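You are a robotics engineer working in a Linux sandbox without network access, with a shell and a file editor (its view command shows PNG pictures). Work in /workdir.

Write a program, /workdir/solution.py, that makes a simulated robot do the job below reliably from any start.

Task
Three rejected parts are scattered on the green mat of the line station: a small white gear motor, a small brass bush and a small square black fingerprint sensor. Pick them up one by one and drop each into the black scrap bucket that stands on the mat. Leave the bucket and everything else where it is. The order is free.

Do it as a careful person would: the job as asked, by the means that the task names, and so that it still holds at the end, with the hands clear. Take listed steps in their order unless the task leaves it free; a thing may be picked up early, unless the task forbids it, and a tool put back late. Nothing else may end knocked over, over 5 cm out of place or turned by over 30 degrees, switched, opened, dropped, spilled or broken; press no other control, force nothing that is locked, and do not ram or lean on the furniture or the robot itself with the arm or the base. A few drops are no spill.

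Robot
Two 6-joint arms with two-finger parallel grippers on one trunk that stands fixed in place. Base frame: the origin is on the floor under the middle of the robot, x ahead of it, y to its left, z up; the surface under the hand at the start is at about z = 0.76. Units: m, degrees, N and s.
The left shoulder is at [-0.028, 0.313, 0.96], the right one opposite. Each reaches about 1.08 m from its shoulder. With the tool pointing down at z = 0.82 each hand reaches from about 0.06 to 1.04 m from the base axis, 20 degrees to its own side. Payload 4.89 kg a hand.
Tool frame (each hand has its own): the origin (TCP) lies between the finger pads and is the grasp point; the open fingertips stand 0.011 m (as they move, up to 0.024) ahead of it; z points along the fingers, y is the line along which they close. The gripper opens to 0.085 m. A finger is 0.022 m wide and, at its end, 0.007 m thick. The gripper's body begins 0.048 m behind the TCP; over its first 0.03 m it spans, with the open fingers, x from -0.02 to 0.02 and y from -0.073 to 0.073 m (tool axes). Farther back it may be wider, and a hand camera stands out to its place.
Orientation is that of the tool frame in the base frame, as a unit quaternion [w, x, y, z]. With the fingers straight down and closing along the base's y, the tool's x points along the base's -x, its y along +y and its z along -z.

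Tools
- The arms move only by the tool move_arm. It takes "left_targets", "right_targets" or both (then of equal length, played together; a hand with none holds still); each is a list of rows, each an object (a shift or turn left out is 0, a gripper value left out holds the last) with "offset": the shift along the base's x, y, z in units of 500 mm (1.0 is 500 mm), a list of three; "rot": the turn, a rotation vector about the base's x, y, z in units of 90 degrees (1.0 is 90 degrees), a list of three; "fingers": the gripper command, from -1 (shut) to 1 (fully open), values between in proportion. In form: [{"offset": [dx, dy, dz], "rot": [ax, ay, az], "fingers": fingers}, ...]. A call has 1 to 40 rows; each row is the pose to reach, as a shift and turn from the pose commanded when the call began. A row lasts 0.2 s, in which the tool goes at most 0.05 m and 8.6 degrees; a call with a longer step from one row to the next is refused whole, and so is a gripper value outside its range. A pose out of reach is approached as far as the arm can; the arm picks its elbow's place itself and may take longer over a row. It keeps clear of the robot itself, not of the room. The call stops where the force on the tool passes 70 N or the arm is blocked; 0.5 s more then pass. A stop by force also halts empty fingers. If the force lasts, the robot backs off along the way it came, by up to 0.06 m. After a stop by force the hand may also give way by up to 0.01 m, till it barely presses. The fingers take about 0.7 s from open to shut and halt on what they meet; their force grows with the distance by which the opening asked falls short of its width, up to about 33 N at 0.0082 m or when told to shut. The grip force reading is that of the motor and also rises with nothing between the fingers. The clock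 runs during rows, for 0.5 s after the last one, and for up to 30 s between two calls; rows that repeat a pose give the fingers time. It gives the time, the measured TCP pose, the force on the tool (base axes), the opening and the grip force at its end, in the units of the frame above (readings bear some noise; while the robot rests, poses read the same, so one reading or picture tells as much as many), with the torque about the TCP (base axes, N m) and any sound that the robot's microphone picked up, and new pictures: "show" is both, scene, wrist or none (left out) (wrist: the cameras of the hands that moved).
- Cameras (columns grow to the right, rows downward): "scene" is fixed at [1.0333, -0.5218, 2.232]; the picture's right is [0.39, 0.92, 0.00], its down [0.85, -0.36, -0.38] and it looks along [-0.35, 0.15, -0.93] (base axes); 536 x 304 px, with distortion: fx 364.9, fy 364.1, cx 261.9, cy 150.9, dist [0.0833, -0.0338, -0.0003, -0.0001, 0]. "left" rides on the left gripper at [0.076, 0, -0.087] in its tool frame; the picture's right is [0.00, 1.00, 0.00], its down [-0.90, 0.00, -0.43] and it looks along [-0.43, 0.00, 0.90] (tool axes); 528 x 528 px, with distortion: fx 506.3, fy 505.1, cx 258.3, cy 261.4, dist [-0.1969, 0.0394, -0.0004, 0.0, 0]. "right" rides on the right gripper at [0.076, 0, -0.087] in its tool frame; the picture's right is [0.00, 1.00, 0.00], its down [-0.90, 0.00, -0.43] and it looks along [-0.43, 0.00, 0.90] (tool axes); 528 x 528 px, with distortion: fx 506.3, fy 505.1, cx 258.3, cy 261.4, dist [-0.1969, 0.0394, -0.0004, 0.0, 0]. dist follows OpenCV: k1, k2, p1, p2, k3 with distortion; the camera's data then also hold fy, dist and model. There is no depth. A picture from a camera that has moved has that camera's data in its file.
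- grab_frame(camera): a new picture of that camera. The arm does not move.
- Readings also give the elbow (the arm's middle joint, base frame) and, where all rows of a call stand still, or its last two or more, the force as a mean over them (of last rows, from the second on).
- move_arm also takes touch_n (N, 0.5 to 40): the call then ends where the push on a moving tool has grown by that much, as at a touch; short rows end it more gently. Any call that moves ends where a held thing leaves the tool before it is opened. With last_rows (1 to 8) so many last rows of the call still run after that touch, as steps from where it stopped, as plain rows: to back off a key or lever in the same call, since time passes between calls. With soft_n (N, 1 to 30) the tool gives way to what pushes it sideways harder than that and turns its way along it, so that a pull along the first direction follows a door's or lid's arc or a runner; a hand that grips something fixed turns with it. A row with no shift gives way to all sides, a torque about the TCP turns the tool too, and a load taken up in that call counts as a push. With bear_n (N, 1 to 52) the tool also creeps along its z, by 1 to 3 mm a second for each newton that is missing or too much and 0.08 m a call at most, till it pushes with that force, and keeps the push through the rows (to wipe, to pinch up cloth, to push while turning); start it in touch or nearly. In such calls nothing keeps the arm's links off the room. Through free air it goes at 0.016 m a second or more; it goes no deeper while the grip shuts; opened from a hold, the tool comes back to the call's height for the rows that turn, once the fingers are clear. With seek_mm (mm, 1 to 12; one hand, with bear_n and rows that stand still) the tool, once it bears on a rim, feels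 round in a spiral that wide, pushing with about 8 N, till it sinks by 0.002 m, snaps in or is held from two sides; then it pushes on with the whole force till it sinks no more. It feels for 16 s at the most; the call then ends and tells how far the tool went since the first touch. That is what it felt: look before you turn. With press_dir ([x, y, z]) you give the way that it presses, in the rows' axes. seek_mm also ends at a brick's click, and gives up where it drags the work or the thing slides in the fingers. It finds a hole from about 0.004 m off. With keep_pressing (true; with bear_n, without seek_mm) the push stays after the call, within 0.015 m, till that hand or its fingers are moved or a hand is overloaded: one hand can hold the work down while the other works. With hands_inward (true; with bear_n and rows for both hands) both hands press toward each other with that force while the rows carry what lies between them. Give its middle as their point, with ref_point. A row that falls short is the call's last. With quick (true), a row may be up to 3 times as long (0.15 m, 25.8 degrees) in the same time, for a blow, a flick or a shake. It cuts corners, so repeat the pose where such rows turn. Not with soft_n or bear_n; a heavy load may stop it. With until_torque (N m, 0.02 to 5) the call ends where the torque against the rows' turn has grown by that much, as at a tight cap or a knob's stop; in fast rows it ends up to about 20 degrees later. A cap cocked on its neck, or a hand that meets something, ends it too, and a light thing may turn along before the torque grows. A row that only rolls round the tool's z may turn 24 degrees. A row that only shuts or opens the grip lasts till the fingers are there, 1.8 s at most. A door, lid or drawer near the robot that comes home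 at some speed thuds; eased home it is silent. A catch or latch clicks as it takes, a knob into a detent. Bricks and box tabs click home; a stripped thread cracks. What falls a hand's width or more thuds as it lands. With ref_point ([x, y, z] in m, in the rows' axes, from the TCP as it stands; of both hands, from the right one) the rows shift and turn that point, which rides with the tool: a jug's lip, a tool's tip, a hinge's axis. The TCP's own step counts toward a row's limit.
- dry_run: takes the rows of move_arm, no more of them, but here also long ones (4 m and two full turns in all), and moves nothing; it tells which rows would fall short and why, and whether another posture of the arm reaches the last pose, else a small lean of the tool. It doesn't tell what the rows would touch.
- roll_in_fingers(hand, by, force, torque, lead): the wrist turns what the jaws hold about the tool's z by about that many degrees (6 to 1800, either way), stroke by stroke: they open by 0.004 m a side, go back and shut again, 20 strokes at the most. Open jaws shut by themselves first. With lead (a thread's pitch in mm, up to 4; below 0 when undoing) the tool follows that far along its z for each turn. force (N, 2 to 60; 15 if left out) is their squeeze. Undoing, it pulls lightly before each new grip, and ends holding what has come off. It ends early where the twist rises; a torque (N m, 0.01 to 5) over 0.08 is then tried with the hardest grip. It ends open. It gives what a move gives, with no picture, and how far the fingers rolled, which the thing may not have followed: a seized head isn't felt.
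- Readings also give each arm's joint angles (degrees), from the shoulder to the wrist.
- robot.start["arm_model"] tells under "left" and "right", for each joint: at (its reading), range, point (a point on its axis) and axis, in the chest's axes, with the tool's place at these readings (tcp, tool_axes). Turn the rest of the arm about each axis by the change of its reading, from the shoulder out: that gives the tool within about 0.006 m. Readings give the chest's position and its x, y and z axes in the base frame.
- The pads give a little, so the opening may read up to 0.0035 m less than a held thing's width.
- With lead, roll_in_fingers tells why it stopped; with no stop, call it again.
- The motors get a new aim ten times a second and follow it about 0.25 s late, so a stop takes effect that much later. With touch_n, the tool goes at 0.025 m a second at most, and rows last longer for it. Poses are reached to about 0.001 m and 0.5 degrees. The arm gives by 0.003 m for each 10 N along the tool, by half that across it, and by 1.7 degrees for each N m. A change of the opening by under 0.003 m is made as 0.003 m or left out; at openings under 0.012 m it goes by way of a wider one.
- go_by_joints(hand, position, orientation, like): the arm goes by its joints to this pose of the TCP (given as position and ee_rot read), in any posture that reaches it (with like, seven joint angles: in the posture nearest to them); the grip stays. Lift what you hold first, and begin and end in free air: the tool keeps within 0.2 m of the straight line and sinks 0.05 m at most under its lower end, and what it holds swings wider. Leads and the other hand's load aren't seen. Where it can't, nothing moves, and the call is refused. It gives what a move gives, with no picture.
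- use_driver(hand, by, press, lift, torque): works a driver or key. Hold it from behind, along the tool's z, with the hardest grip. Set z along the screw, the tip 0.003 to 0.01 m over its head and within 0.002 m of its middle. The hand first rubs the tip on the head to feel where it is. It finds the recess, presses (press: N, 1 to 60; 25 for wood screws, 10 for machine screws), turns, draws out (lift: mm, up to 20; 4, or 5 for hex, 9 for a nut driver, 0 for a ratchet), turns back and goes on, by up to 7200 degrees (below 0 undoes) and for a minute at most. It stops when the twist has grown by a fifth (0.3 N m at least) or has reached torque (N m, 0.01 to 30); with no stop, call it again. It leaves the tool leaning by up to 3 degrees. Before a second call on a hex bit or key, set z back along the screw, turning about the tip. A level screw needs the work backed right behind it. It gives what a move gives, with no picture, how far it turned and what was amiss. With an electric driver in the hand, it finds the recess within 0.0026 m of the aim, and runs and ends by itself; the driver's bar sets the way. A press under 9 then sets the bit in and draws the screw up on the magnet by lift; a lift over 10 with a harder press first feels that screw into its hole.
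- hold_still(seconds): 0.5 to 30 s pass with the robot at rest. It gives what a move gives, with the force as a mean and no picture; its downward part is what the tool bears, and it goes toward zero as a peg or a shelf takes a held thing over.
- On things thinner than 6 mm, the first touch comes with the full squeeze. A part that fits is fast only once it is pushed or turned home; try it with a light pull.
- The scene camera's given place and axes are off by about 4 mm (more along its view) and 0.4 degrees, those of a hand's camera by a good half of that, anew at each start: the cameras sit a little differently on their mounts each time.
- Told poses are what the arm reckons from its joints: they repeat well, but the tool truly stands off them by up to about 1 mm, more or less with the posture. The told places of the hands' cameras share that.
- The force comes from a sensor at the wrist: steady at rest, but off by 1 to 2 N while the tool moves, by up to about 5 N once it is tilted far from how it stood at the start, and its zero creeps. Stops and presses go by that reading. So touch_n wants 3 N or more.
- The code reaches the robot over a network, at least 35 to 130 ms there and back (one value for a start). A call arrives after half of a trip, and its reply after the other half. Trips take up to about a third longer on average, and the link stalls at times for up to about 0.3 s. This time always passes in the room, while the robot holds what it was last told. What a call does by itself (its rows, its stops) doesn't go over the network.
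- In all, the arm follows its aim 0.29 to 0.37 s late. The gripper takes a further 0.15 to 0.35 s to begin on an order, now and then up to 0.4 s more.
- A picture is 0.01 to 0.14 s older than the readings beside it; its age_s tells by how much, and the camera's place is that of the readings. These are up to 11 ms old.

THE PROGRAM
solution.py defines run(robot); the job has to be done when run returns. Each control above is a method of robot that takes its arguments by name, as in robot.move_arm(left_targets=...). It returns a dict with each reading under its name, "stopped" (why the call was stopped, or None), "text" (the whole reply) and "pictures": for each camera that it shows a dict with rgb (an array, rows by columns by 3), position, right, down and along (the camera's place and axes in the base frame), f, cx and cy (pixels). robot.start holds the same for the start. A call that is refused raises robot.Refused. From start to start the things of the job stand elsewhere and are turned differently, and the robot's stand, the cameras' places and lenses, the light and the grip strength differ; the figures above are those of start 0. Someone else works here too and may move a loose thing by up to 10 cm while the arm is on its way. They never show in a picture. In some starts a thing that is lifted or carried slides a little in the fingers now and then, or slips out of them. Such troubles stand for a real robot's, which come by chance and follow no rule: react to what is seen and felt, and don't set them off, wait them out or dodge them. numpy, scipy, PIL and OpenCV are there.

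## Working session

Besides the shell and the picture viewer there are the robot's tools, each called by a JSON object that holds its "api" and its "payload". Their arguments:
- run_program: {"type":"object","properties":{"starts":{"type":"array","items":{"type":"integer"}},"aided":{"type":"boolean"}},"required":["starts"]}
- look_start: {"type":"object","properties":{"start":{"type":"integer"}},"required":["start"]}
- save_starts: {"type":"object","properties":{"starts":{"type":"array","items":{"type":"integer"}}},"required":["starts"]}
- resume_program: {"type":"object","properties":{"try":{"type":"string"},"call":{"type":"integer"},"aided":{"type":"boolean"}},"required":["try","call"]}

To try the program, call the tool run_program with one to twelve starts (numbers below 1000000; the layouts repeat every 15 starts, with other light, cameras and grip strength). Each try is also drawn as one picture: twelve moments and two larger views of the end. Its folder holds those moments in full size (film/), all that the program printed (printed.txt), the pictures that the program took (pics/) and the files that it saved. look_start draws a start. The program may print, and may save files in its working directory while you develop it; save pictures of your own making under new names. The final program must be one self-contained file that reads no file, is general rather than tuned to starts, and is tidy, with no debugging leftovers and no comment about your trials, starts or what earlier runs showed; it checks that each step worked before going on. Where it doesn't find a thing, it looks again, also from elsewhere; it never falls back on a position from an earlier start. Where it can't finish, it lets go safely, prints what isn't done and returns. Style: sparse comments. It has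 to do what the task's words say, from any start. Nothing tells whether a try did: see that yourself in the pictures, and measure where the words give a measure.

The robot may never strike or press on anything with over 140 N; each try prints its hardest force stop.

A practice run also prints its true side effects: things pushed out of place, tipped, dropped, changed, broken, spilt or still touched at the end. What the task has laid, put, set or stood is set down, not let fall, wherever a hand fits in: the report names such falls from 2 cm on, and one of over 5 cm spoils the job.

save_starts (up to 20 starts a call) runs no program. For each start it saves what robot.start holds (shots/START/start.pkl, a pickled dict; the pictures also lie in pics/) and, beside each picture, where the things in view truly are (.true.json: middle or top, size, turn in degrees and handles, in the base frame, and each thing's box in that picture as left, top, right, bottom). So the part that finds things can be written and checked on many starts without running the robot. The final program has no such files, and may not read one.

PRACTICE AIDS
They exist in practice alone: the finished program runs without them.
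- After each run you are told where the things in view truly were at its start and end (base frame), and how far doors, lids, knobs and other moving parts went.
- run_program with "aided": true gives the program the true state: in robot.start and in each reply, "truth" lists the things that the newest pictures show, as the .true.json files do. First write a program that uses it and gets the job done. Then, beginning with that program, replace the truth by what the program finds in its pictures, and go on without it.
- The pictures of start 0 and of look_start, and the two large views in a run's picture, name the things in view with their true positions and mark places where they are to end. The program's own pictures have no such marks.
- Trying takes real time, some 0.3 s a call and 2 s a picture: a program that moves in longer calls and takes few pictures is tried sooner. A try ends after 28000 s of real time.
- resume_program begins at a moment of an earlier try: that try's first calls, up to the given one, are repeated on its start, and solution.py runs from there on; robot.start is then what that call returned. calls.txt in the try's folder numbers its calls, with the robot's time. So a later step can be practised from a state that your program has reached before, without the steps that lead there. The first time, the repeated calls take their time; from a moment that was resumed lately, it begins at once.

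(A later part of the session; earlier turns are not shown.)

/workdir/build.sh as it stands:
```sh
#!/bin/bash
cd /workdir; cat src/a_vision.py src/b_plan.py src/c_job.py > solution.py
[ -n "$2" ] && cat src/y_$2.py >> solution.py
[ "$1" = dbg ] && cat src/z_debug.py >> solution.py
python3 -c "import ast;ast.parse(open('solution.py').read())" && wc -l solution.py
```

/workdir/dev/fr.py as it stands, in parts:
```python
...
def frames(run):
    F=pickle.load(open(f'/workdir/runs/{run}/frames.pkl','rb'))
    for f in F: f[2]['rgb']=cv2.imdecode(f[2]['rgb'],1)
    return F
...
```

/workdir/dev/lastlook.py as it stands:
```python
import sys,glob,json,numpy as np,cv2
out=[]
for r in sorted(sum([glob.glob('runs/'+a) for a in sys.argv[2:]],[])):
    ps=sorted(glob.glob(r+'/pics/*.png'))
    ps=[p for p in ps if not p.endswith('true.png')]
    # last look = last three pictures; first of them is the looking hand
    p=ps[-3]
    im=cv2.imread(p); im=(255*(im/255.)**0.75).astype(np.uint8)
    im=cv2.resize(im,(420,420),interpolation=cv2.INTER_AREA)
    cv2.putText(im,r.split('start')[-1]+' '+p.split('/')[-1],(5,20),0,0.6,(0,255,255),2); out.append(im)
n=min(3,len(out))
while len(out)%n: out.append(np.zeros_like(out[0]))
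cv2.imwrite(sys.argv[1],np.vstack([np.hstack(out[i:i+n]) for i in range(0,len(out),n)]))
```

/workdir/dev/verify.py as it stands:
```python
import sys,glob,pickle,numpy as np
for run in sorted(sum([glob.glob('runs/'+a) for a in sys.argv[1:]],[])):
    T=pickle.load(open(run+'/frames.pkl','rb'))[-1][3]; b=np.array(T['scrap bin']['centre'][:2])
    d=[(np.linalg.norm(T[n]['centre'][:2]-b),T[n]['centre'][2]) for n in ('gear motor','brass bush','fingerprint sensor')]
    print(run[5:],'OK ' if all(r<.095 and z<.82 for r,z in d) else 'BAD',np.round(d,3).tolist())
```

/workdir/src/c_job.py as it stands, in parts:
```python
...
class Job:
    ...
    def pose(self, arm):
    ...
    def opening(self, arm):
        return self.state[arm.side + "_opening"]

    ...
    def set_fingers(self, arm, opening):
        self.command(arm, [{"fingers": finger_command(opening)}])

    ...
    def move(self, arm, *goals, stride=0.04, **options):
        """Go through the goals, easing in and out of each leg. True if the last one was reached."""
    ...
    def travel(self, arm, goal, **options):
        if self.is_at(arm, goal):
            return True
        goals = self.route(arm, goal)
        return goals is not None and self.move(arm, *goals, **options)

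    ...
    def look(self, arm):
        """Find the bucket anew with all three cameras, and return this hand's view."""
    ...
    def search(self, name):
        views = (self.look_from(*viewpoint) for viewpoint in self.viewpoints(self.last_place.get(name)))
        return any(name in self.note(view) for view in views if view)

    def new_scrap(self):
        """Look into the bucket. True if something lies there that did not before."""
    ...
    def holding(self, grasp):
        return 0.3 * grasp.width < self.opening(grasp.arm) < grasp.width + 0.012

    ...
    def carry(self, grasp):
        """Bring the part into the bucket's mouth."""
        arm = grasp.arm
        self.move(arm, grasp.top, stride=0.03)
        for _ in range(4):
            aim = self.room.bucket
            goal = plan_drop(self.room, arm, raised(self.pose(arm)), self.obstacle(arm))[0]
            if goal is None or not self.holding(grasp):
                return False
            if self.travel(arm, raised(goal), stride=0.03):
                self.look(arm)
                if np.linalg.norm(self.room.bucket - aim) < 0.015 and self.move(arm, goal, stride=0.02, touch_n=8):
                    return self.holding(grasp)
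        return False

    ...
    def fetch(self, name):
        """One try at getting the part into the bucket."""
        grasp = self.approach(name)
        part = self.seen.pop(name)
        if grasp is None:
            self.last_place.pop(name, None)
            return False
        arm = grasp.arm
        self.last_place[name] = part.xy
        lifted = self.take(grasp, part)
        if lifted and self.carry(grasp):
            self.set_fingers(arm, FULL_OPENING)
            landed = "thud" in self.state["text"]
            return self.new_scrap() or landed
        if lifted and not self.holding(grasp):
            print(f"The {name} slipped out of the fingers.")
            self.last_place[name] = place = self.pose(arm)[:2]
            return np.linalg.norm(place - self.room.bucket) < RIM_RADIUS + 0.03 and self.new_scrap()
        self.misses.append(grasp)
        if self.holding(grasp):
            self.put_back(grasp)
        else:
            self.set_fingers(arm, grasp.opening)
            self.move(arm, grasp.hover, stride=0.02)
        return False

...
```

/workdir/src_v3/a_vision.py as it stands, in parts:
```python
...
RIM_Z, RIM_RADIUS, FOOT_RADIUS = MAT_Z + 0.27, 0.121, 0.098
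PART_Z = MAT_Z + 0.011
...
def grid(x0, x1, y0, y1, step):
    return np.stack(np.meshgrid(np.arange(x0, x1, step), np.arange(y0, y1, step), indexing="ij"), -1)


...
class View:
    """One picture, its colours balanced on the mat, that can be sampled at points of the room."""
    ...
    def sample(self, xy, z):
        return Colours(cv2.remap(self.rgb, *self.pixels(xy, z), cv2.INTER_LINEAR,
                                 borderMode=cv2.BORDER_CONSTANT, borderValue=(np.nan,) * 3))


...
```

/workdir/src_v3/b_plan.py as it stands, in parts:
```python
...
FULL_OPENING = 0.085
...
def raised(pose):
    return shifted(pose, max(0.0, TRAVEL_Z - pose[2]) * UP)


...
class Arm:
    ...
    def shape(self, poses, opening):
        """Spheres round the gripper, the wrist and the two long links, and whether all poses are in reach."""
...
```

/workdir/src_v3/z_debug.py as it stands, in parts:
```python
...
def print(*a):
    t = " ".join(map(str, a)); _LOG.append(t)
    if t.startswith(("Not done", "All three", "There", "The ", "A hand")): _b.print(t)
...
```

View /workdir/dev/last018.png

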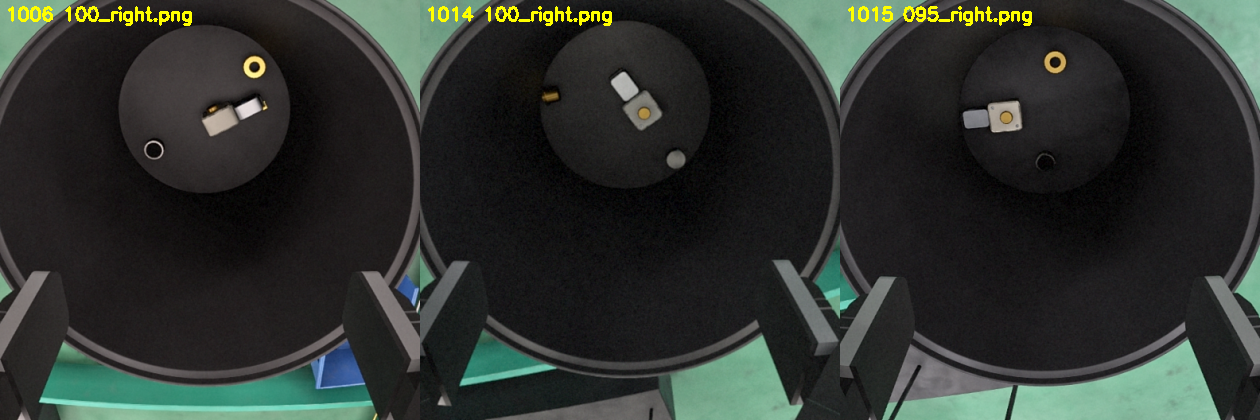

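{"api": "run_program", "payload": {"starts": [1017,1018,1019,2020,2021,2022,2023,2024,2025,2026,2027,2028]}}

```text
start 1017: the program ran to its end; ended at 128 s after 85 calls; force stops 0; side effects: none; picture: runs/019_start1017/film.png
truly, at the start (base frame, m): gear motor middle [0.649, -0.16, 0.771], turned -4.0 degrees; scrap bin middle [0.654, -0.483, 0.895], turned -136.0 degrees; brass bush middle [0.414, -0.331, 0.768], turned -98.0 degrees; fingerprint sensor middle [0.441, -0.745, 0.766], turned 130.0 degrees
truly, at the end (base frame, m): scrap bin middle [0.654, -0.483, 0.895], turned -136.0 degrees
All three parts are in the scrap bucket.

start 1018: the program ran to its end; ended at 159 s after 102 calls; force stops 0; side effects: none; picture: runs/019_start1018/film.png
truly, at the start (base frame, m): gear motor middle [0.377, -0.051, 0.771], turned 15.0 degrees; scrap bin middle [0.509, -0.26, 0.895], turned -69.0 degrees; brass bush middle [0.611, -0.003, 0.768], turned -69.0 degrees; fingerprint sensor middle [0.63, -0.449, 0.766], turned 29.0 degrees
truly, at the end (base frame, m): gear motor middle [0.485, -0.275, 0.775], turned -40.0 degrees; scrap bin middle [0.509, -0.26, 0.895], turned -69.0 degrees; brass bush middle [0.559, -0.323, 0.772], turned -27.0 degrees; fingerprint sensor middle [0.588, -0.26, 0.77], turned -175.0 degrees
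The brass bush no longer lies where it was seen.
All three parts are in the scrap bucket.

start 1019: the program ran to its end; ended at 193 s after 126 calls; force stops 0; side effects: none; picture: runs/019_start1019/film.png
truly, at the start (base frame, m): gear motor middle [0.405, -0.182, 0.771], turned 9.0 degrees; scrap bin middle [0.541, -0.441, 0.895], turned -91.0 degrees; brass bush middle [0.466, -0.052, 0.768], turned -160.0 degrees; fingerprint sensor middle [0.392, -0.524, 0.766], turned -84.0 degrees
truly, at the end (base frame, m): gear motor middle [0.546, -0.406, 0.775], turned -4.0 degrees; scrap bin middle [0.541, -0.441, 0.895], turned -91.0 degrees; fingerprint sensor middle [0.505, -0.457, 0.77], turned -104.0 degrees
The fingerprint sensor no longer lies where it was seen.
The fingerprint sensor slipped out of the fingers.
All three parts are in the scrap bucket.

start 2020: the program ran to its end; ended at 130 s after 85 calls; force stops 0; side effects: none; picture: runs/019_start2020/film.png
truly, at the start (base frame, m): gear motor middle [0.565, -0.352, 0.771], turned 42.0 degrees; scrap bin middle [0.755, -0.471, 0.895], turned -171.0 degrees; brass bush middle [0.715, -0.304, 0.768], turned -178.0 degrees; fingerprint sensor middle [0.419, -0.725, 0.766], turned -121.0 degrees
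truly, at the end (base frame, m): gear motor middle [0.737, -0.539, 0.775], turned -103.0 degrees; scrap bin middle [0.755, -0.471, 0.895], turned -171.0 degrees; brass bush middle [0.698, -0.421, 0.772], turned 42.0 degrees; fingerprint sensor middle [0.79, -0.453, 0.77], turned 4.0 degrees
All three parts are in the scrap bucket.

start 2021: the program ran to its end; ended at 130 s after 85 calls; force stops 0; side effects: none; picture: runs/019_start2021/film.png
truly, at the start (base frame, m): gear motor middle [0.546, -0.019, 0.771], turned 157.0 degrees; scrap bin middle [0.725, -0.338, 0.895], turned -82.0 degrees; brass bush middle [0.441, -0.114, 0.768], turned -48.0 degrees; fingerprint sensor middle [0.639, -0.721, 0.766], turned 38.0 degrees
truly, at the end (base frame, m): gear motor middle [0.72, -0.375, 0.775], turned 98.0 degrees; scrap bin middle [0.725, -0.338, 0.895], turned -82.0 degrees; brass bush middle [0.774, -0.372, 0.772], turned 164.0 degrees; fingerprint sensor middle [0.727, -0.318, 0.77], turned 80.0 degrees
All three parts are in the scrap bucket.

start 2022: the program ran to its end; ended at 136 s after 85 calls; force stops 0; side effects: none; picture: runs/019_start2022/film.png
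truly, at the start (base frame, m): gear motor middle [0.649, -0.16, 0.771], turned -4.0 degrees; scrap bin middle [0.654, -0.483, 0.895], turned -136.0 degrees; brass bush middle [0.414, -0.331, 0.768], turned -98.0 degrees; fingerprint sensor middle [0.441, -0.745, 0.766], turned 130.0 degrees
truly, at the end (base frame, m): gear motor middle [0.611, -0.42, 0.78], turned 105.0 degrees; scrap bin middle [0.654, -0.483, 0.895], turned -136.0 degrees; brass bush middle [0.641, -0.535, 0.772], turned -116.0 degrees; fingerprint sensor middle [0.72, -0.458, 0.77], turned 120.0 degrees
All three parts are in the scrap bucket.

start 2023: the program ran to its end; ended at 177 s after 112 calls; force stops 0; side effects: none; picture: runs/019_start2023/film.png
truly, at the start (base frame, m): gear motor middle [0.377, -0.051, 0.771], turned 15.0 degrees; scrap bin middle [0.509, -0.26, 0.895], turned -69.0 degrees; brass bush middle [0.611, -0.003, 0.768], turned -69.0 degrees; fingerprint sensor middle [0.63, -0.449, 0.766], turned 29.0 degrees
truly, at the end (base frame, m): gear motor middle [0.468, -0.307, 0.78], turned 71.0 degrees; scrap bin middle [0.509, -0.26, 0.895], turned -69.0 degrees; brass bush middle [0.582, -0.285, 0.775], turned 73.0 degrees; fingerprint sensor middle [0.496, -0.231, 0.77], turned 56.0 degrees
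The gear motor slipped out of the fingers as it was lifted.
All three parts are in the scrap bucket.

start 2024: the program ran to its end; ended at 137 s after 87 calls; force stops 0; side effects: none; picture: runs/019_start2024/film.png
truly, at the start (base frame, m): gear motor middle [0.405, -0.182, 0.771], turned 9.0 degrees; scrap bin middle [0.541, -0.441, 0.895], turned -91.0 degrees; brass bush middle [0.466, -0.052, 0.768], turned -160.0 degrees; fingerprint sensor middle [0.392, -0.524, 0.766], turned -84.0 degrees
truly, at the end (base frame, m): gear motor middle [0.579, -0.41, 0.78], turned -143.0 degrees; scrap bin middle [0.542, -0.441, 0.895], turned -91.0 degrees; brass bush middle [0.465, -0.464, 0.775], turned 30.0 degrees; fingerprint sensor middle [0.548, -0.424, 0.77], turned -51.0 degrees
All three parts are in the scrap bucket.

start 2025: the program ran to its end; ended at 275 s after 190 calls; force stops 0; side effects: none; picture: runs/019_start2025/film.png
truly, at the start (base frame, m): gear motor middle [0.573, -0.024, 0.771], turned 172.0 degrees; scrap bin middle [0.786, -0.401, 0.895], turned 80.0 degrees; brass bush middle [0.471, -0.403, 0.768], turned -132.0 degrees; fingerprint sensor middle [0.605, -0.629, 0.766], turned -73.0 degrees
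truly, at the end (base frame, m): gear motor middle [0.829, -0.404, 0.78], turned -47.0 degrees; scrap bin middle [0.786, -0.401, 0.895], turned 80.0 degrees; brass bush middle [0.769, -0.434, 0.772], turned 117.0 degrees; fingerprint sensor middle [0.808, -0.413, 0.77], turned 82.0 degrees
The gear motor slipped out of the fingers.
The gear motor slipped out of the fingers.
The gear motor slipped out of the fingers as it was lifted.
All three parts are in the scrap bucket.

start 2026: the program ran to its end; ended at 138 s after 87 calls; force stops 0; side effects: none; picture: runs/019_start2026/film.png
truly, at the start (base frame, m): gear motor middle [0.499, 0.0, 0.771], turned 92.0 degrees; scrap bin middle [0.494, -0.28, 0.895], turned -85.0 degrees; brass bush middle [0.332, -0.132, 0.768], turned -121.0 degrees; fingerprint sensor middle [0.391, -0.466, 0.766], turned -141.0 degrees
truly, at the end (base frame, m): gear motor middle [0.478, -0.287, 0.775], turned 76.0 degrees; scrap bin middle [0.494, -0.281, 0.895], turned -85.0 degrees; brass bush middle [0.528, -0.262, 0.775], turned -17.0 degrees
All three parts are in the scrap bucket.

start 2027: the program ran to its end; ended at 129 s after 85 calls; force stops 0; side effects: none; picture: runs/019_start2027/film.png
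truly, at the start (base frame, m): gear motor middle [0.369, -0.081, 0.771], turned -117.0 degrees; scrap bin middle [0.467, -0.379, 0.895], turned -8.0 degrees; brass bush middle [0.354, -0.175, 0.768], turned 114.0 degrees; fingerprint sensor middle [0.443, -0.737, 0.766], turned 147.0 degrees
truly, at the end (base frame, m): gear motor middle [0.416, -0.319, 0.796], turned -48.0 degrees; scrap bin middle [0.467, -0.379, 0.895], turned -8.0 degrees
All three parts are in the scrap bucket.

start 2028: the program ran to its end; ended at 163 s after 112 calls; force stops 0; side effects: none; picture: runs/019_start2028/film.png
truly, at the start (base frame, m): gear motor middle [0.524, -0.278, 0.771], turned -157.0 degrees; scrap bin middle [0.622, -0.462, 0.895], turned -94.0 degrees; brass bush middle [0.35, -0.33, 0.768], turned -19.0 degrees; fingerprint sensor middle [0.424, -0.741, 0.766], turned 119.0 degrees
truly, at the end (base frame, m): gear motor middle [0.601, -0.46, 0.78], turned -126.0 degrees; scrap bin middle [0.622, -0.462, 0.895], turned -94.0 degrees; brass bush middle [0.66, -0.393, 0.775], turned -134.0 degrees; fingerprint sensor middle [0.658, -0.447, 0.77], turned 74.0 degrees
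All three parts are in the scrap bucket.
```

```bash
cd /workdir && python3 dev/lastlook.py dev/last019.png '019_start1017' '019_start1019' '019_start2025' '019_start2026' '019_start2027' '019_start2023'
```

```text
(no output)
```

View /workdir/dev/last019.png

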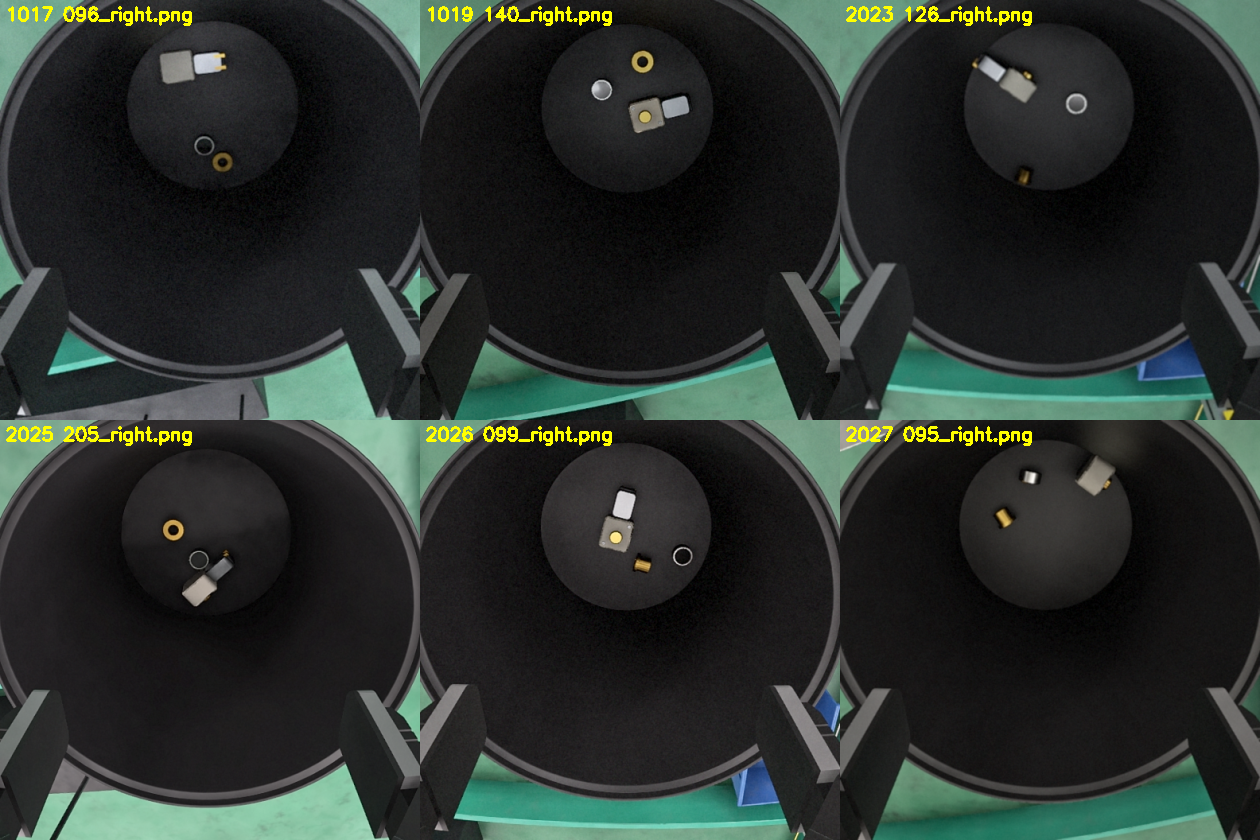

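View /workdir/runs/019_start2025/film.png

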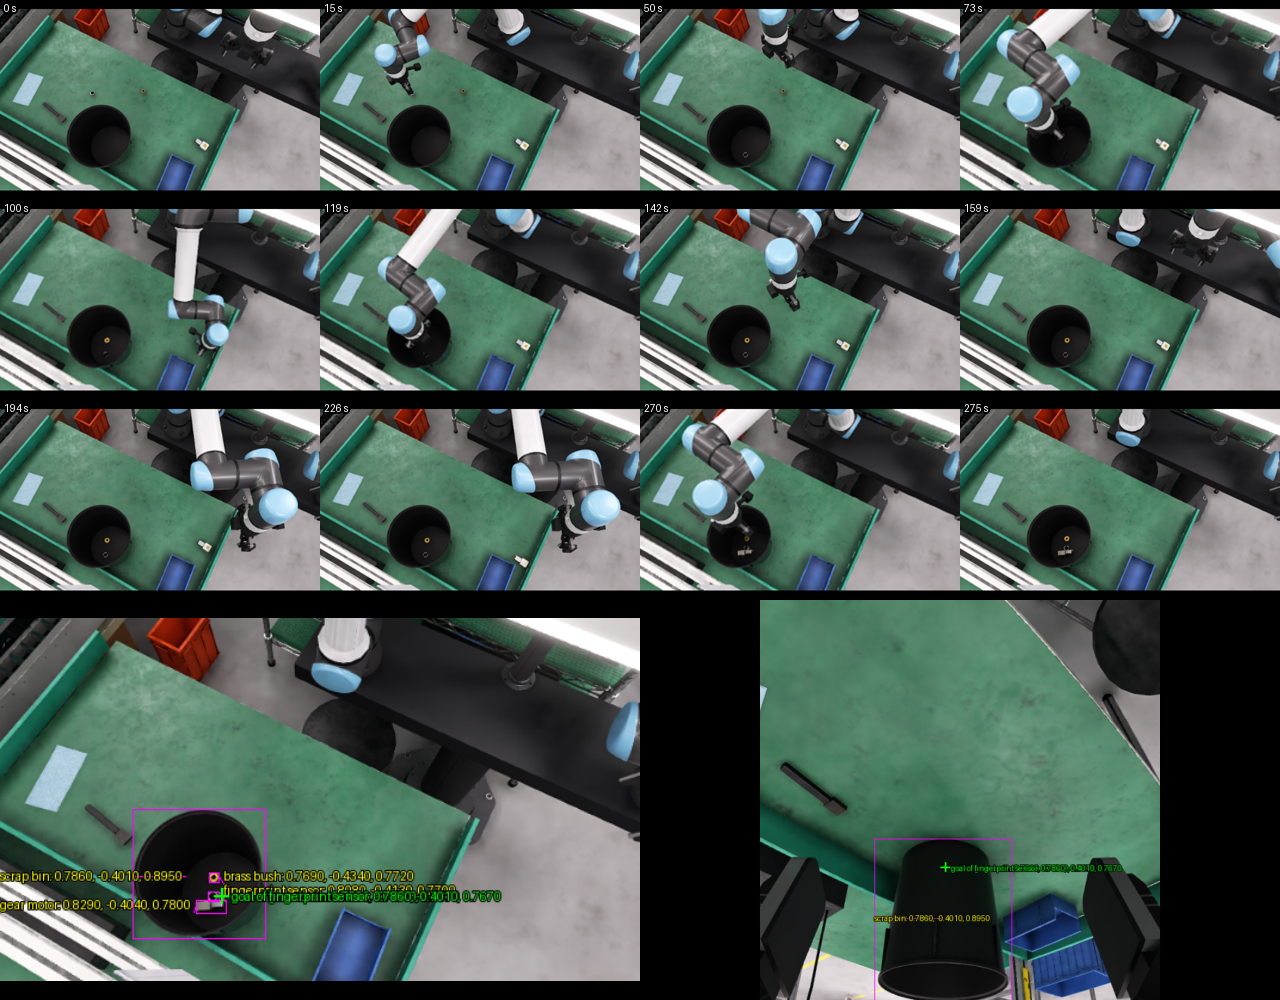

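```bash
cd /workdir && cp solution.py solution_v4_clean.py && sed -n '55,190p' runs/019_start2025/calls.txt | cut -c1-160 | grep -v grab_frame | head -80; ./build.sh dbg
```

```text
55 84.4 s move_arm
59 88.5 s move_arm
63 91.8 s move_arm
67 94.0 s move_arm
68 96.1 s move_arm
70 99.7 s move_arm
71 100.8 s move_arm
72 102.9 s move_arm
73 105.2 s move_arm
74 108.0 s move_arm
75 112.3 s move_arm
79 119.3 s move_arm
80 124.2 s move_arm
84 126.9 s move_arm
88 131.3 s move_arm
92 135.4 s move_arm
93 138.3 s move_arm
97 141.7 s move_arm
101 145.0 s move_arm
105 149.0 s move_arm
109 152.6 s move_arm
113 156.1 s move_arm
114 159.2 s move_arm
118 162.8 s move_arm
119 168.5 s move_arm
123 171.7 s move_arm
127 173.9 s move_arm
128 176.0 s move_arm
130 179.6 s move_arm
131 180.7 s move_arm
132 182.8 s move_arm
133 185.1 s move_arm
134 187.4 s move_arm
135 191.3 s move_arm
136 193.4 s move_arm
140 197.5 s move_arm
141 199.6 s move_arm
145 202.8 s move_arm
149 205.0 s move_arm
150 207.1 s move_arm
152 210.6 s move_arm
153 211.7 s move_arm
154 213.6 s move_arm
155 215.6 s move_arm
156 217.1 s move_arm
157 218.2 s move_arm
158 223.7 s move_arm
159 225.8 s move_arm
163 230.4 s move_arm
164 232.4 s move_arm
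168 235.8 s move_arm
172 237.9 s move_arm
173 240.0 s move_arm
175 243.6 s move_arm
176 244.7 s move_arm
177 246.8 s move_arm
178 249.1 s move_arm
179 252.2 s move_arm
180 256.5 s move_arm
184 263.5 s move_arm
185 265.2 s move_arm
186 270.1 s move_arm
190 275.1 s move_arm
961 solution.py
```

{"api": "run_program", "payload": {"starts": [2025,2023], "aided": true}}

```text
start 2025: the program ran to its end; ended at 163 s after 107 calls; force stops 0; side effects: none; picture: runs/020_start2025/film.png
truly, at the start (base frame, m): gear motor middle [0.573, -0.024, 0.771], turned 172.0 degrees; scrap bin middle [0.786, -0.401, 0.895], turned 80.0 degrees; brass bush middle [0.471, -0.403, 0.768], turned -132.0 degrees; fingerprint sensor middle [0.605, -0.629, 0.766], turned -73.0 degrees
truly, at the end (base frame, m): gear motor middle [0.729, -0.432, 0.779], turned 4.0 degrees; scrap bin middle [0.786, -0.401, 0.895], turned 80.0 degrees; brass bush middle [0.785, -0.398, 0.772], turned -143.0 degrees; fingerprint sensor middle [0.703, -0.405, 0.77], turned -31.0 degrees
The fingerprint sensor slipped out of the fingers as it was lifted.
All three parts are in the scrap bucket.
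fetch failed: 1 other stops: 1

start 2023: the program ran to its end; ended at 145 s after 89 calls; force stops 0; side effects: none; picture: runs/020_start2023/film.png
truly, at the start (base frame, m): gear motor middle [0.377, -0.051, 0.771], turned 15.0 degrees; scrap bin middle [0.509, -0.26, 0.895], turned -69.0 degrees; brass bush middle [0.611, -0.003, 0.768], turned -69.0 degrees; fingerprint sensor middle [0.63, -0.449, 0.766], turned 29.0 degrees
truly, at the end (base frame, m): gear motor middle [0.516, -0.31, 0.78], turned -72.0 degrees; scrap bin middle [0.509, -0.26, 0.895], turned -69.0 degrees; brass bush middle [0.543, -0.209, 0.772], turned -56.0 degrees; fingerprint sensor middle [0.57, -0.316, 0.776], turned -89.0 degrees
All three parts are in the scrap bucket.
fetch failed: 0 other stops: 0
```

```bash
cd /workdir && ls runs/019_start2025/pics | grep png | sed -n '36,62p' | tr '\n' ' '; echo; sed -n '70,84p' runs/019_start2025/calls.txt; python3 - <<'E'
import glob,cv2,numpy as np,json
ps=sorted(p for p in glob.glob('/workdir/runs/019_start2025/pics/*_right.png'))
for p in ps[9:20]:
    j=json.load(open(p[:-3]+'json')); print(p.split('/')[-1], np.round(j.get('position'),3) if 'position' in j else list(j))
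E
```

```text
072_right.png 073_left.png 074_scene.png 077_right.png 087_right.png 088_left.png 089_scene.png 093_right.png 094_left.png 095_scene.png 097_right.png 098_left.png 099_scene.png 101_right.png 102_left.png 103_scene.png 106_right.png 107_left.png 109_scene.png 111_right.png 112_left.png 113_scene.png 115_right.png 116_left.png 117_scene.png 119_right.png 120_left.png 
70 99.7 s move_arm
71 100.8 s move_arm
72 102.9 s move_arm
73 105.2 s move_arm
74 108.0 s move_arm
75 112.3 s move_arm
76 112.4 s grab_frame
77 112.5 s grab_frame
78 112.6 s grab_frame
79 119.3 s move_arm
80 124.2 s move_arm
81 124.5 s grab_frame
82 124.6 s grab_frame
83 124.7 s grab_frame
84 126.9 s move_arm
047_right.png [ 0.398 -0.385  0.902]
057_right.png [ 0.709 -0.381  1.212]
064_right.png [ 0.688 -0.387  1.211]
068_right.png [ 0.562 -0.086  1.212]
072_right.png [ 0.563 -0.088  0.967]
077_right.png [ 0.565 -0.086  0.9  ]
087_right.png [ 0.774 -0.476  1.212]
093_right.png [ 0.687 -0.386  1.212]
097_right.png [ 0.532 -0.353  1.212]
101_right.png [ 0.761 -0.676  1.248]
106_right.png [ 0.783 -0.116  1.242]
```

```bash
cd /workdir && python3 - <<'E'
import cv2,numpy as np
d='runs/019_start2025/pics/'
a=[cv2.imread(d+n) for n in ('077_right.png','087_right.png')]
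s=cv2.imread(d+'089_scene.png'); s=cv2.copyMakeBorder(s,0,528-s.shape[0],0,0,0)
cv2.imwrite('dev/slip2025.png',np.hstack(a+[s]))
E
```

```text
(no output)
```

View /workdir/dev/slip2025.png

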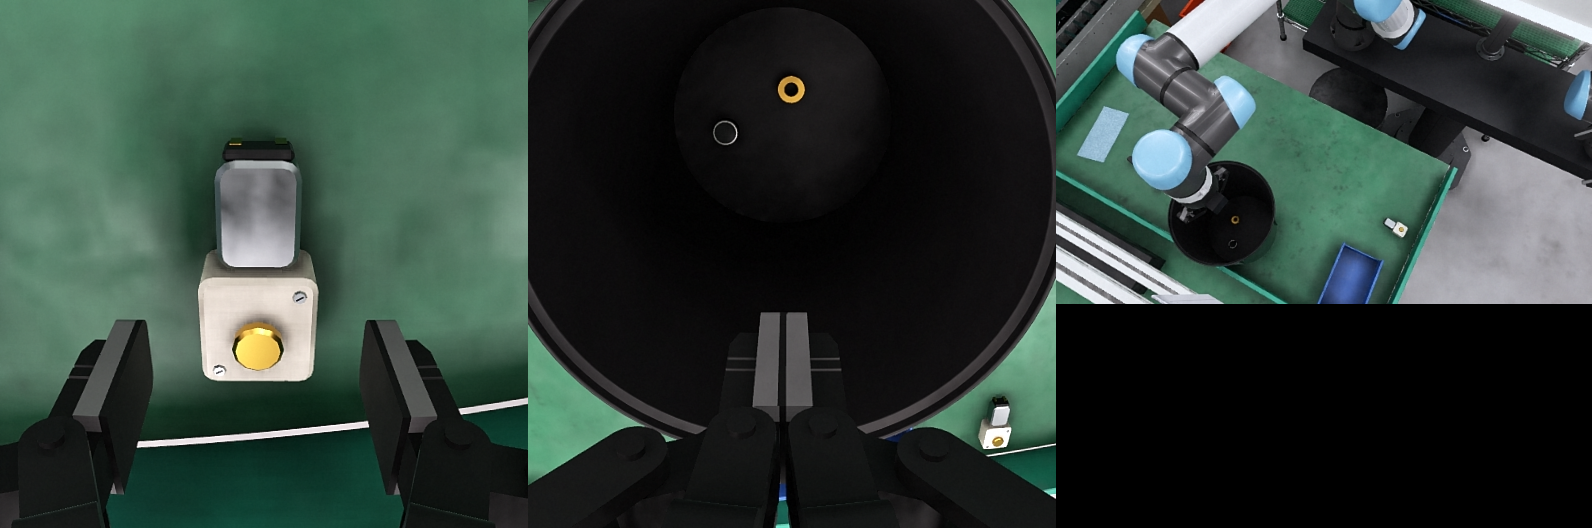

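```bash
cd /workdir && python3 - <<'E'
p='src/c_job.py'; s=open(p).read()
a='''            if self.travel(arm, raised(goal), stride=0.03):
                self.look(arm)
                if np.linalg.norm(self.room.bucket - aim) < 0.015 and self.move(arm, goal, stride=0.02, touch_n=8):
                    return self.holding(grasp)
'''
b='''            if self.travel(arm, raised(goal), stride=0.03) and self.holding(grasp):
                self.look(arm)
                if np.linalg.norm(self.room.bucket - aim) < 0.015 and self.move(arm, goal, stride=0.02, touch_n=8):
                    return True
'''
assert a in s; s=s.replace(a,b)
a='''        if lifted and self.carry(grasp):
            self.set_fingers(arm, FULL_OPENING)
            landed = "thud" in self.state["text"]
            return self.new_scrap() or landed
        if lifted and not self.holding(grasp):
            print(f"The {name} slipped out of the fingers.")
            self.last_place[name] = place = self.pose(arm)[:2]
            return np.linalg.norm(place - self.room.bucket) < RIM_RADIUS + 0.03 and self.new_scrap()
'''
b='''        arrived = lifted and self.carry(grasp)
        if arrived and self.holding(grasp):
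            self.set_fingers(arm, FULL_OPENING)
            landed = "thud" in self.state["text"]
            return self.new_scrap() or landed
        if lifted and not self.holding(grasp):
            print(f"The {name} slipped out of the fingers.")
            # A slip stops a move; without a stop, the part fell before the crossing began.
            self.last_place[name] = place = (self.pose(arm) if arrived or self.state["stopped"] else grasp.top)[:2]
            return np.linalg.norm(place - self.room.bucket) < RIM_RADIUS / 2 and self.new_scrap()
'''
assert a in s; s=s.replace(a,b)
open(p,'w').write(s)
E
cat src/y_stress.py; ./build.sh dbg; awk 'length>120' src/[abc]*.py
```

```text
def _stress(self):
    self.survey(); room = self.room
    rng = np.random.default_rng(int(self.robot.start["pictures"]["scene"]["rgb"].sum()))
    for name in list(self.todo):
        if name not in self.seen and not self.search(name): continue
        g = self.approach(name); part = self.seen.pop(name)
        if g and self.take(g, part):
            arm = g.arm; self.move(arm, g.top)
            for _ in range(300):
                xy = room.bench.world(rng.uniform((0.16, -0.9), (0.46, -0.12)))
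                pose = make_pose(xy, TRAVEL_Z, arm.heading(xy) + rng.uniform(-1, 1), rng.uniform(-.8, .8), rng.uniform(-.6, .6))
                if np.linalg.norm(xy - room.bucket) > 0.16 and room.fall_cost(xy) < .1 and self.route(arm, pose):
                    self.travel(arm, pose); break
            self.set_fingers(arm, FULL_OPENING); self.state = self.robot.hold_still(seconds=2)
        elif g:
            self.set_fingers(g.arm, g.opening); self.move(g.arm, g.hover)
    self.seen = {}; self.next_viewpoint = 0
    print("TOUR")
    for vp in self.viewpoints(None):
        view = self.look_from(*vp)
        if view: self.note(view)
        else: print("viewpoint out of reach", np.round(vp[0], 2))
    print("TOUR END")
    self.survey = lambda: True
    _work(self)
_work, Job.work = Job.work, _stress
963 solution.py
```

```bash
cd /workdir && cat > src/y_slip.py <<'E'


_lost = set()
def _lose(job, arm, key):
    if key not in _lost and 0.01 < job.opening(arm) < 0.07:
        _lost.add(key); print("LOSE", key)
        job.robot.move_arm(**{arm.side + "_targets": [{"fingers": 1}]})
        job.robot.move_arm(**{arm.side + "_targets": [{"fingers": -1}]})
_travel, _look = Job.travel, Job.look
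def _t(self, arm, goal, **k):
    if k.get("stride") == 0.03 and self.opening(arm) > 0.028: _lose(self, arm, "before crossing")
    return _travel(self, arm, goal, **k)
def _l(self, arm):
    if self.opening(arm) < 0.028: _lose(self, arm, "over bucket")
    return _look(self, arm)
Job.travel, Job.look = _t, _l
E
./build.sh dbg slip
```

```text
979 solution.py
```

{"api": "run_program", "payload": {"starts": [135,139,143], "aided": true}}

```text
start 135: the program ran to its end; ended at 389 s after 324 calls; force stops 0; side effects: none; picture: runs/021_start135/film.png
truly, at the start (base frame, m): gear motor middle [0.573, -0.024, 0.771], turned 173.0 degrees; scrap bin middle [0.786, -0.401, 0.895], turned 80.0 degrees; brass bush middle [0.471, -0.403, 0.768], turned -132.0 degrees; fingerprint sensor middle [0.605, -0.629, 0.766], turned -73.0 degrees
truly, at the end (base frame, m): scrap bin middle [0.786, -0.401, 0.895], turned 80.0 degrees
The fingerprint sensor slipped out of the fingers.
The gear motor slipped out of the fingers.
Not done: fingerprint sensor
fetch failed: 2 other stops: 0

start 139: the program ran to its end; ended at 187 s after 124 calls; force stops 0; side effects: none; picture: runs/021_start139/film.png
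truly, at the start (base frame, m): gear motor middle [0.436, -0.212, 0.771], turned -151.0 degrees; scrap bin middle [0.642, -0.493, 0.895], turned -176.0 degrees; brass bush middle [0.642, -0.255, 0.768], turned 142.0 degrees; fingerprint sensor middle [0.367, -0.728, 0.766], turned 62.0 degrees
truly, at the end (base frame, m): gear motor middle [0.619, -0.522, 0.775], turned -61.0 degrees; scrap bin middle [0.642, -0.493, 0.895], turned -176.0 degrees; brass bush middle [0.715, -0.529, 0.775], turned 154.0 degrees; fingerprint sensor middle [0.65, -0.476, 0.77], turned 43.0 degrees
The fingerprint sensor slipped out of the fingers.
The gear motor no longer lies where it was seen.
The gear motor slipped out of the fingers.
All three parts are in the scrap bucket.
fetch failed: 2 other stops: 0

start 143: the program ran to its end; ended at 193 s after 128 calls; force stops 0; side effects: none; picture: runs/021_start143/film.png
truly, at the start (base frame, m): gear motor middle [0.723, -0.47, 0.771], turned -129.0 degrees; scrap bin middle [0.425, -0.535, 0.895], turned -86.0 degrees; brass bush middle [0.454, -0.165, 0.768], turned 9.0 degrees; fingerprint sensor middle [0.594, -0.811, 0.766], turned -113.0 degrees
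truly, at the end (base frame, m): gear motor middle [0.393, -0.583, 0.775], turned -174.0 degrees; scrap bin middle [0.425, -0.535, 0.895], turned -86.0 degrees; brass bush middle [0.427, -0.534, 0.772], turned 50.0 degrees; fingerprint sensor middle [0.385, -0.536, 0.77], turned -26.0 degrees
The fingerprint sensor no longer lies where it was seen.
The fingerprint sensor slipped out of the fingers.
The gear motor slipped out of the fingers.
All three parts are in the scrap bucket.
fetch failed: 2 other stops: 0
```

```bash
cd /workdir; python3 dev/verify.py '021_*'; grep -nE "LOSE|TRUTH|new_scrap|fetch|search|slipped|heard" runs/021_start135/log.txt | cut -c1-200 | head -60; echo; grep -nE "LOSE|new_scrap|fetch|search|slipped" runs/021_start139/log.txt runs/021_start143/log.txt | cut -c1-160
```

```text
021_start135 OK  [[0.035, 0.775], [0.068, 0.772], [0.084, 0.775]]
021_start139 OK  [[0.037, 0.775], [0.081, 0.775], [0.019, 0.77]]
021_start143 OK  [[0.058, 0.775], [0.002, 0.772], [0.04, 0.77]]
21:   TRUTH t=27.9 fingerprint sensor [0.605, -0.63, 0.766] -> [0.604, -0.63, 0.862] tilt 1
24:   TRUTH t=31.0 fingerprint sensor [0.604, -0.63, 0.862] -> [0.604, -0.629, 1.105] tilt 0
26:   TRUTH t=34.4 fingerprint sensor [0.604, -0.629, 1.105] -> [0.786, -0.401, 1.105] tilt 0
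27:LOSE over bucket
28: t=36.1 move_arm right rows=1 [0.7884, -0.402, 1.1247] open=0.0851 F=[-0.3, 0.1, -0.1] {'heard': 'thud'} 
29:   TEXT heard: thud
30:   TRUTH t=36.1 fingerprint sensor [0.786, -0.401, 1.105] -> [0.783, -0.413, 0.777] tilt 118
35:The fingerprint sensor slipped out of the fingers.
38:new_scrap() -> False 7
39:fetch(fingerprint sensor) -> False
91:search(fingerprint sensor) -> False
94:new_scrap() -> False 4
110:   TRUTH t=139.6 brass bush [0.471, -0.404, 0.768] -> [0.471, -0.404, 0.864] tilt 0
113:   TRUTH t=142.7 brass bush [0.471, -0.404, 0.864] -> [0.471, -0.404, 1.106] tilt 0
115:   TRUTH t=146.2 brass bush [0.471, -0.404, 1.106] -> [0.787, -0.4, 1.107] tilt 0
118:   TRUTH t=153.3 brass bush [0.787, -0.4, 1.107] -> [0.787, -0.401, 0.962] tilt 0
120: t=154.8 move_arm right rows=1 [0.7894, -0.4012, 0.98] open=0.0851 F=[0.0, -0.3, 0.3] {'heard': 'thud'} 
121:   TEXT heard: thud
122:   TRUTH t=154.8 brass bush [0.787, -0.401, 0.962] -> [0.76, -0.464, 0.772] tilt 0
123:   TRUTH t=154.8 fingerprint sensor [0.783, -0.413, 0.777] -> [0.774, -0.484, 0.775] tilt 90
126:new_scrap() -> True 401
127:fetch(brass bush) -> True
143:   TRUTH t=177.6 gear motor [0.574, -0.024, 0.771] -> [0.573, -0.024, 0.866] tilt 0
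146:   TRUTH t=180.7 gear motor [0.573, -0.024, 0.866] -> [0.573, -0.024, 1.11] tilt 1
147:LOSE before crossing
148: t=182.4 move_arm right rows=1 [0.5749, -0.0087, 1.1243] open=0.0847 F=[-0.1, -0.2, -0.2] {'heard': 'thud'} 
149:   TEXT heard: thud
150:   TRUTH t=182.4 gear motor [0.573, -0.024, 1.11] -> [0.585, -0.049, 0.771] tilt 0
154:The gear motor slipped out of the fingers.
155:fetch(gear motor) -> False
160:search(gear motor) -> True
177:   TRUTH t=221.4 gear motor [0.585, -0.049, 0.771] -> [0.586, -0.048, 0.866] tilt 0
180:   TRUTH t=224.5 gear motor [0.586, -0.048, 0.866] -> [0.586, -0.048, 1.11] tilt 0
182:   TRUTH t=228.7 gear motor [0.586, -0.048, 1.11] -> [0.793, -0.392, 1.111] tilt 0
185:   TRUTH t=235.8 gear motor [0.793, -0.392, 1.111] -> [0.794, -0.393, 0.966] tilt 0
187: t=237.5 move_arm right rows=1 [0.7901, -0.4005, 0.9807] open=0.0851 F=[0.0, -0.3, 0.7] {'heard': 'thud'} 
188:   TEXT heard: thud
189:   TRUTH t=237.5 gear motor [0.794, -0.393, 0.966] -> [0.752, -0.393, 0.775] tilt 0
192:new_scrap() -> True 2234
193:fetch(gear motor) -> True
245:search(fingerprint sensor) -> False
248:new_scrap() -> False 2199
300:search(fingerprint sensor) -> False
303:new_scrap() -> False 2213

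runs/021_start139/log.txt:27:LOSE over bucket
runs/021_start139/log.txt:35:The fingerprint sensor slipped out of the fingers.
runs/021_start139/log.txt:38:new_scrap() -> True 161
runs/021_start139/log.txt:39:fetch(fingerprint sensor) -> True
runs/021_start139/log.txt:70:new_scrap() -> True 290
runs/021_start139/log.txt:71:fetch(brass bush) -> True
runs/021_start139/log.txt:88:fetch(gear motor) -> False
runs/021_start139/log.txt:92:search(gear motor) -> True
runs/021_start139/log.txt:108:LOSE before crossing
runs/021_start139/log.txt:115:The gear motor slipped out of the fingers.
runs/021_start139/log.txt:116:fetch(gear motor) -> False
runs/021_start139/log.txt:121:search(gear motor) -> True
runs/021_start139/log.txt:153:new_scrap() -> True 2113
runs/021_start139/log.txt:154:fetch(gear motor) -> True
runs/021_start143/log.txt:22:fetch(fingerprint sensor) -> False
runs/021_start143/log.txt:27:search(fingerprint sensor) -> True
runs/021_start143/log.txt:50:LOSE over bucket
runs/021_start143/log.txt:58:The fingerprint sensor slipped out of the fingers.
runs/021_start143/log.txt:61:new_scrap() -> True 454
runs/021_start143/log.txt:62:fetch(fingerprint sensor) -> True
runs/021_start143/log.txt:94:new_scrap() -> True 839
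runs/021_start143/log.txt:95:fetch(brass bush) -> True
runs/021_start143/log.txt:116:LOSE before crossing
runs/021_start143/log.txt:123:The gear motor slipped out of the fingers.
runs/021_start143/log.txt:124:fetch(gear motor) -> False
runs/021_start143/log.txt:128:search(gear motor) -> True
runs/021_start143/log.txt:161:new_scrap() -> True 2598
runs/021_start143/log.txt:162:fetch(gear motor) -> True
```

View /workdir/runs/021_start135/film.png

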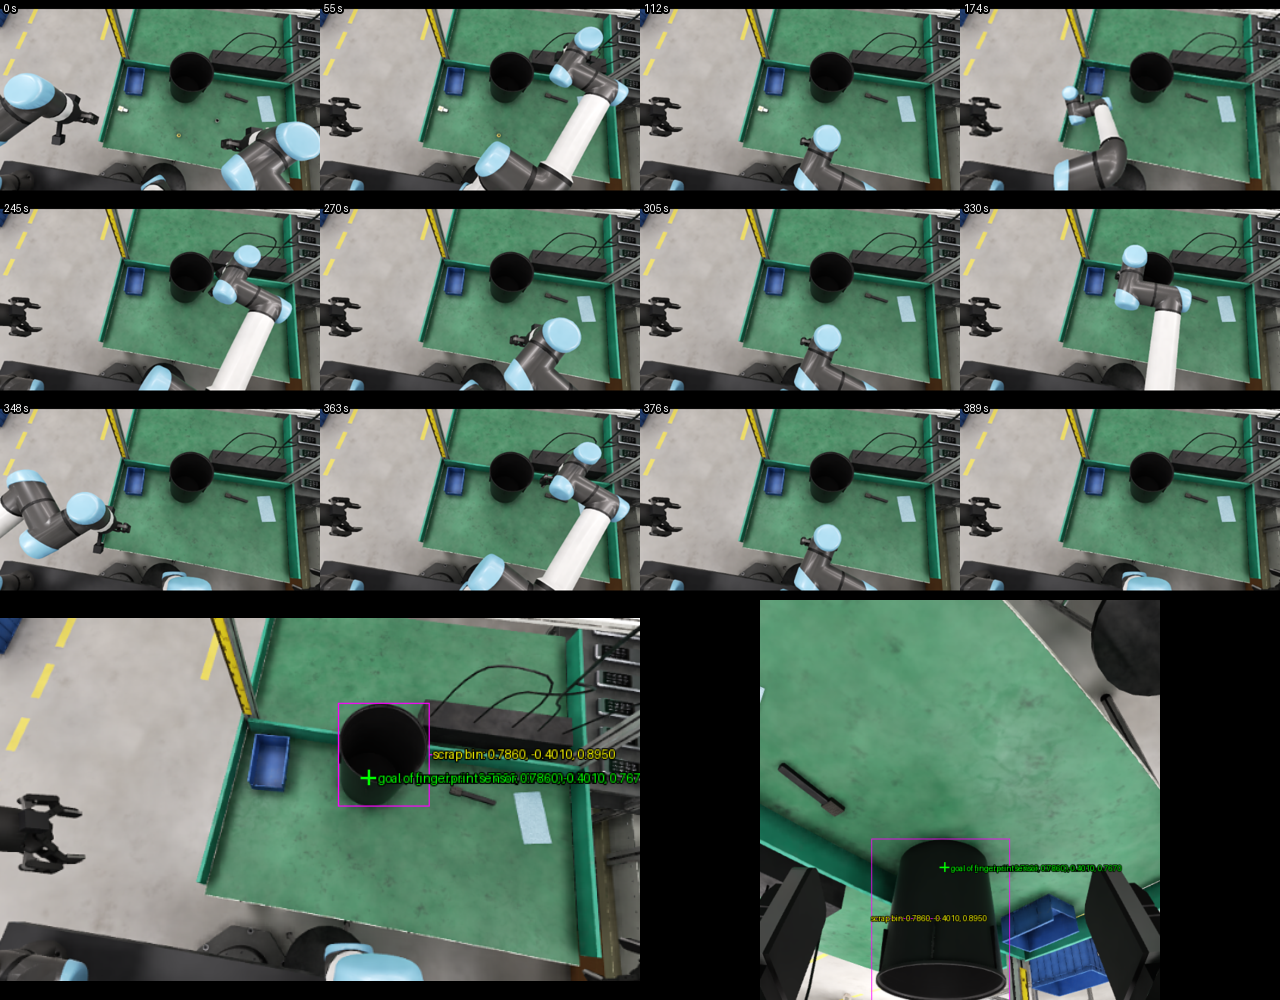

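```bash
cd /workdir && sed -n 31,39p runs/021_start135/log.txt | cut -c1-200; cat > dev/t_scrap.py <<'E'
import sys,glob,pickle,re,numpy as np,cv2
sys.path.insert(0,'/workdir')
ns={}; exec(open('src/a_vision.py').read(),ns); globals().update(ns)
def looks(run):
    F=pickle.load(open(run+'/frames.pkl','rb')); L=open(run+'/log.txt').read().split('\n')
    for i,l in enumerate(L):
        if l.startswith('new_scrap') and L[i-1].startswith('look()'):
            m=re.search(r'#(\d+) bucket \[ *([-\d.]+) +([-\d.]+)',L[i-1])
            t,c,q,T,_=F[int(m[1])]; q=dict(q); q['rgb']=cv2.imdecode(q['rgb'],1)
            yield t,View({'pictures':{c:q}},c),np.array([float(m[2]),float(m[3])]),T,q
if __name__=='__main__':
    out=[]
    for t,v,b,T,q in list(looks(sys.argv[1]))[:3]:
        cells=b+grid(-.11,.11,-.11,.11,.001); lv=np.nan_to_num(v.sample(cells,PART_Z).level)
        print(t,np.median(lv),lv[np.linalg.norm(cells-b,axis=-1)<.1].max())
        out.append(np.vstack([cv2.resize((255*(q['rgb'][...,::-1]/255.)**.6).astype(np.uint8),(440,440)),cv2.resize(np.dstack([np.clip(lv*600,0,255).astype(np.uint8)]*3),(440,440))]))
    cv2.imwrite('dev/scrap.png',np.hstack(out))
E
python3 dev/t_scrap.py runs/021_start135
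```

```text
 t=38.0 move_arm right rows=1 [0.7884, -0.402, 1.1247] open=0.0 F=[0.1, 0.0, 0.0]  
look() -> #13 bucket [ 0.789 -0.401] err [ 3. -0.]
 t=45.1 move_arm right rows=11 [0.7878, -0.4022, 0.9808] open=0.0 F=[0.4, -0.1, 0.4]  
carry() -> True
The fingerprint sensor slipped out of the fingers.
 t=48.2 move_arm right rows=12 [0.7687, -0.3984, 1.1244] open=0.0851 F=[0.7, -0.2, 0.0]  
look() -> #16 bucket [ 0.789 -0.401] err [3. 0.]
new_scrap() -> False 7
fetch(fingerprint sensor) -> False
48.2 0.047965854 0.3455639
119.9 0.046327315 0.32442296
157.2 0.043241665 0.8627714
```

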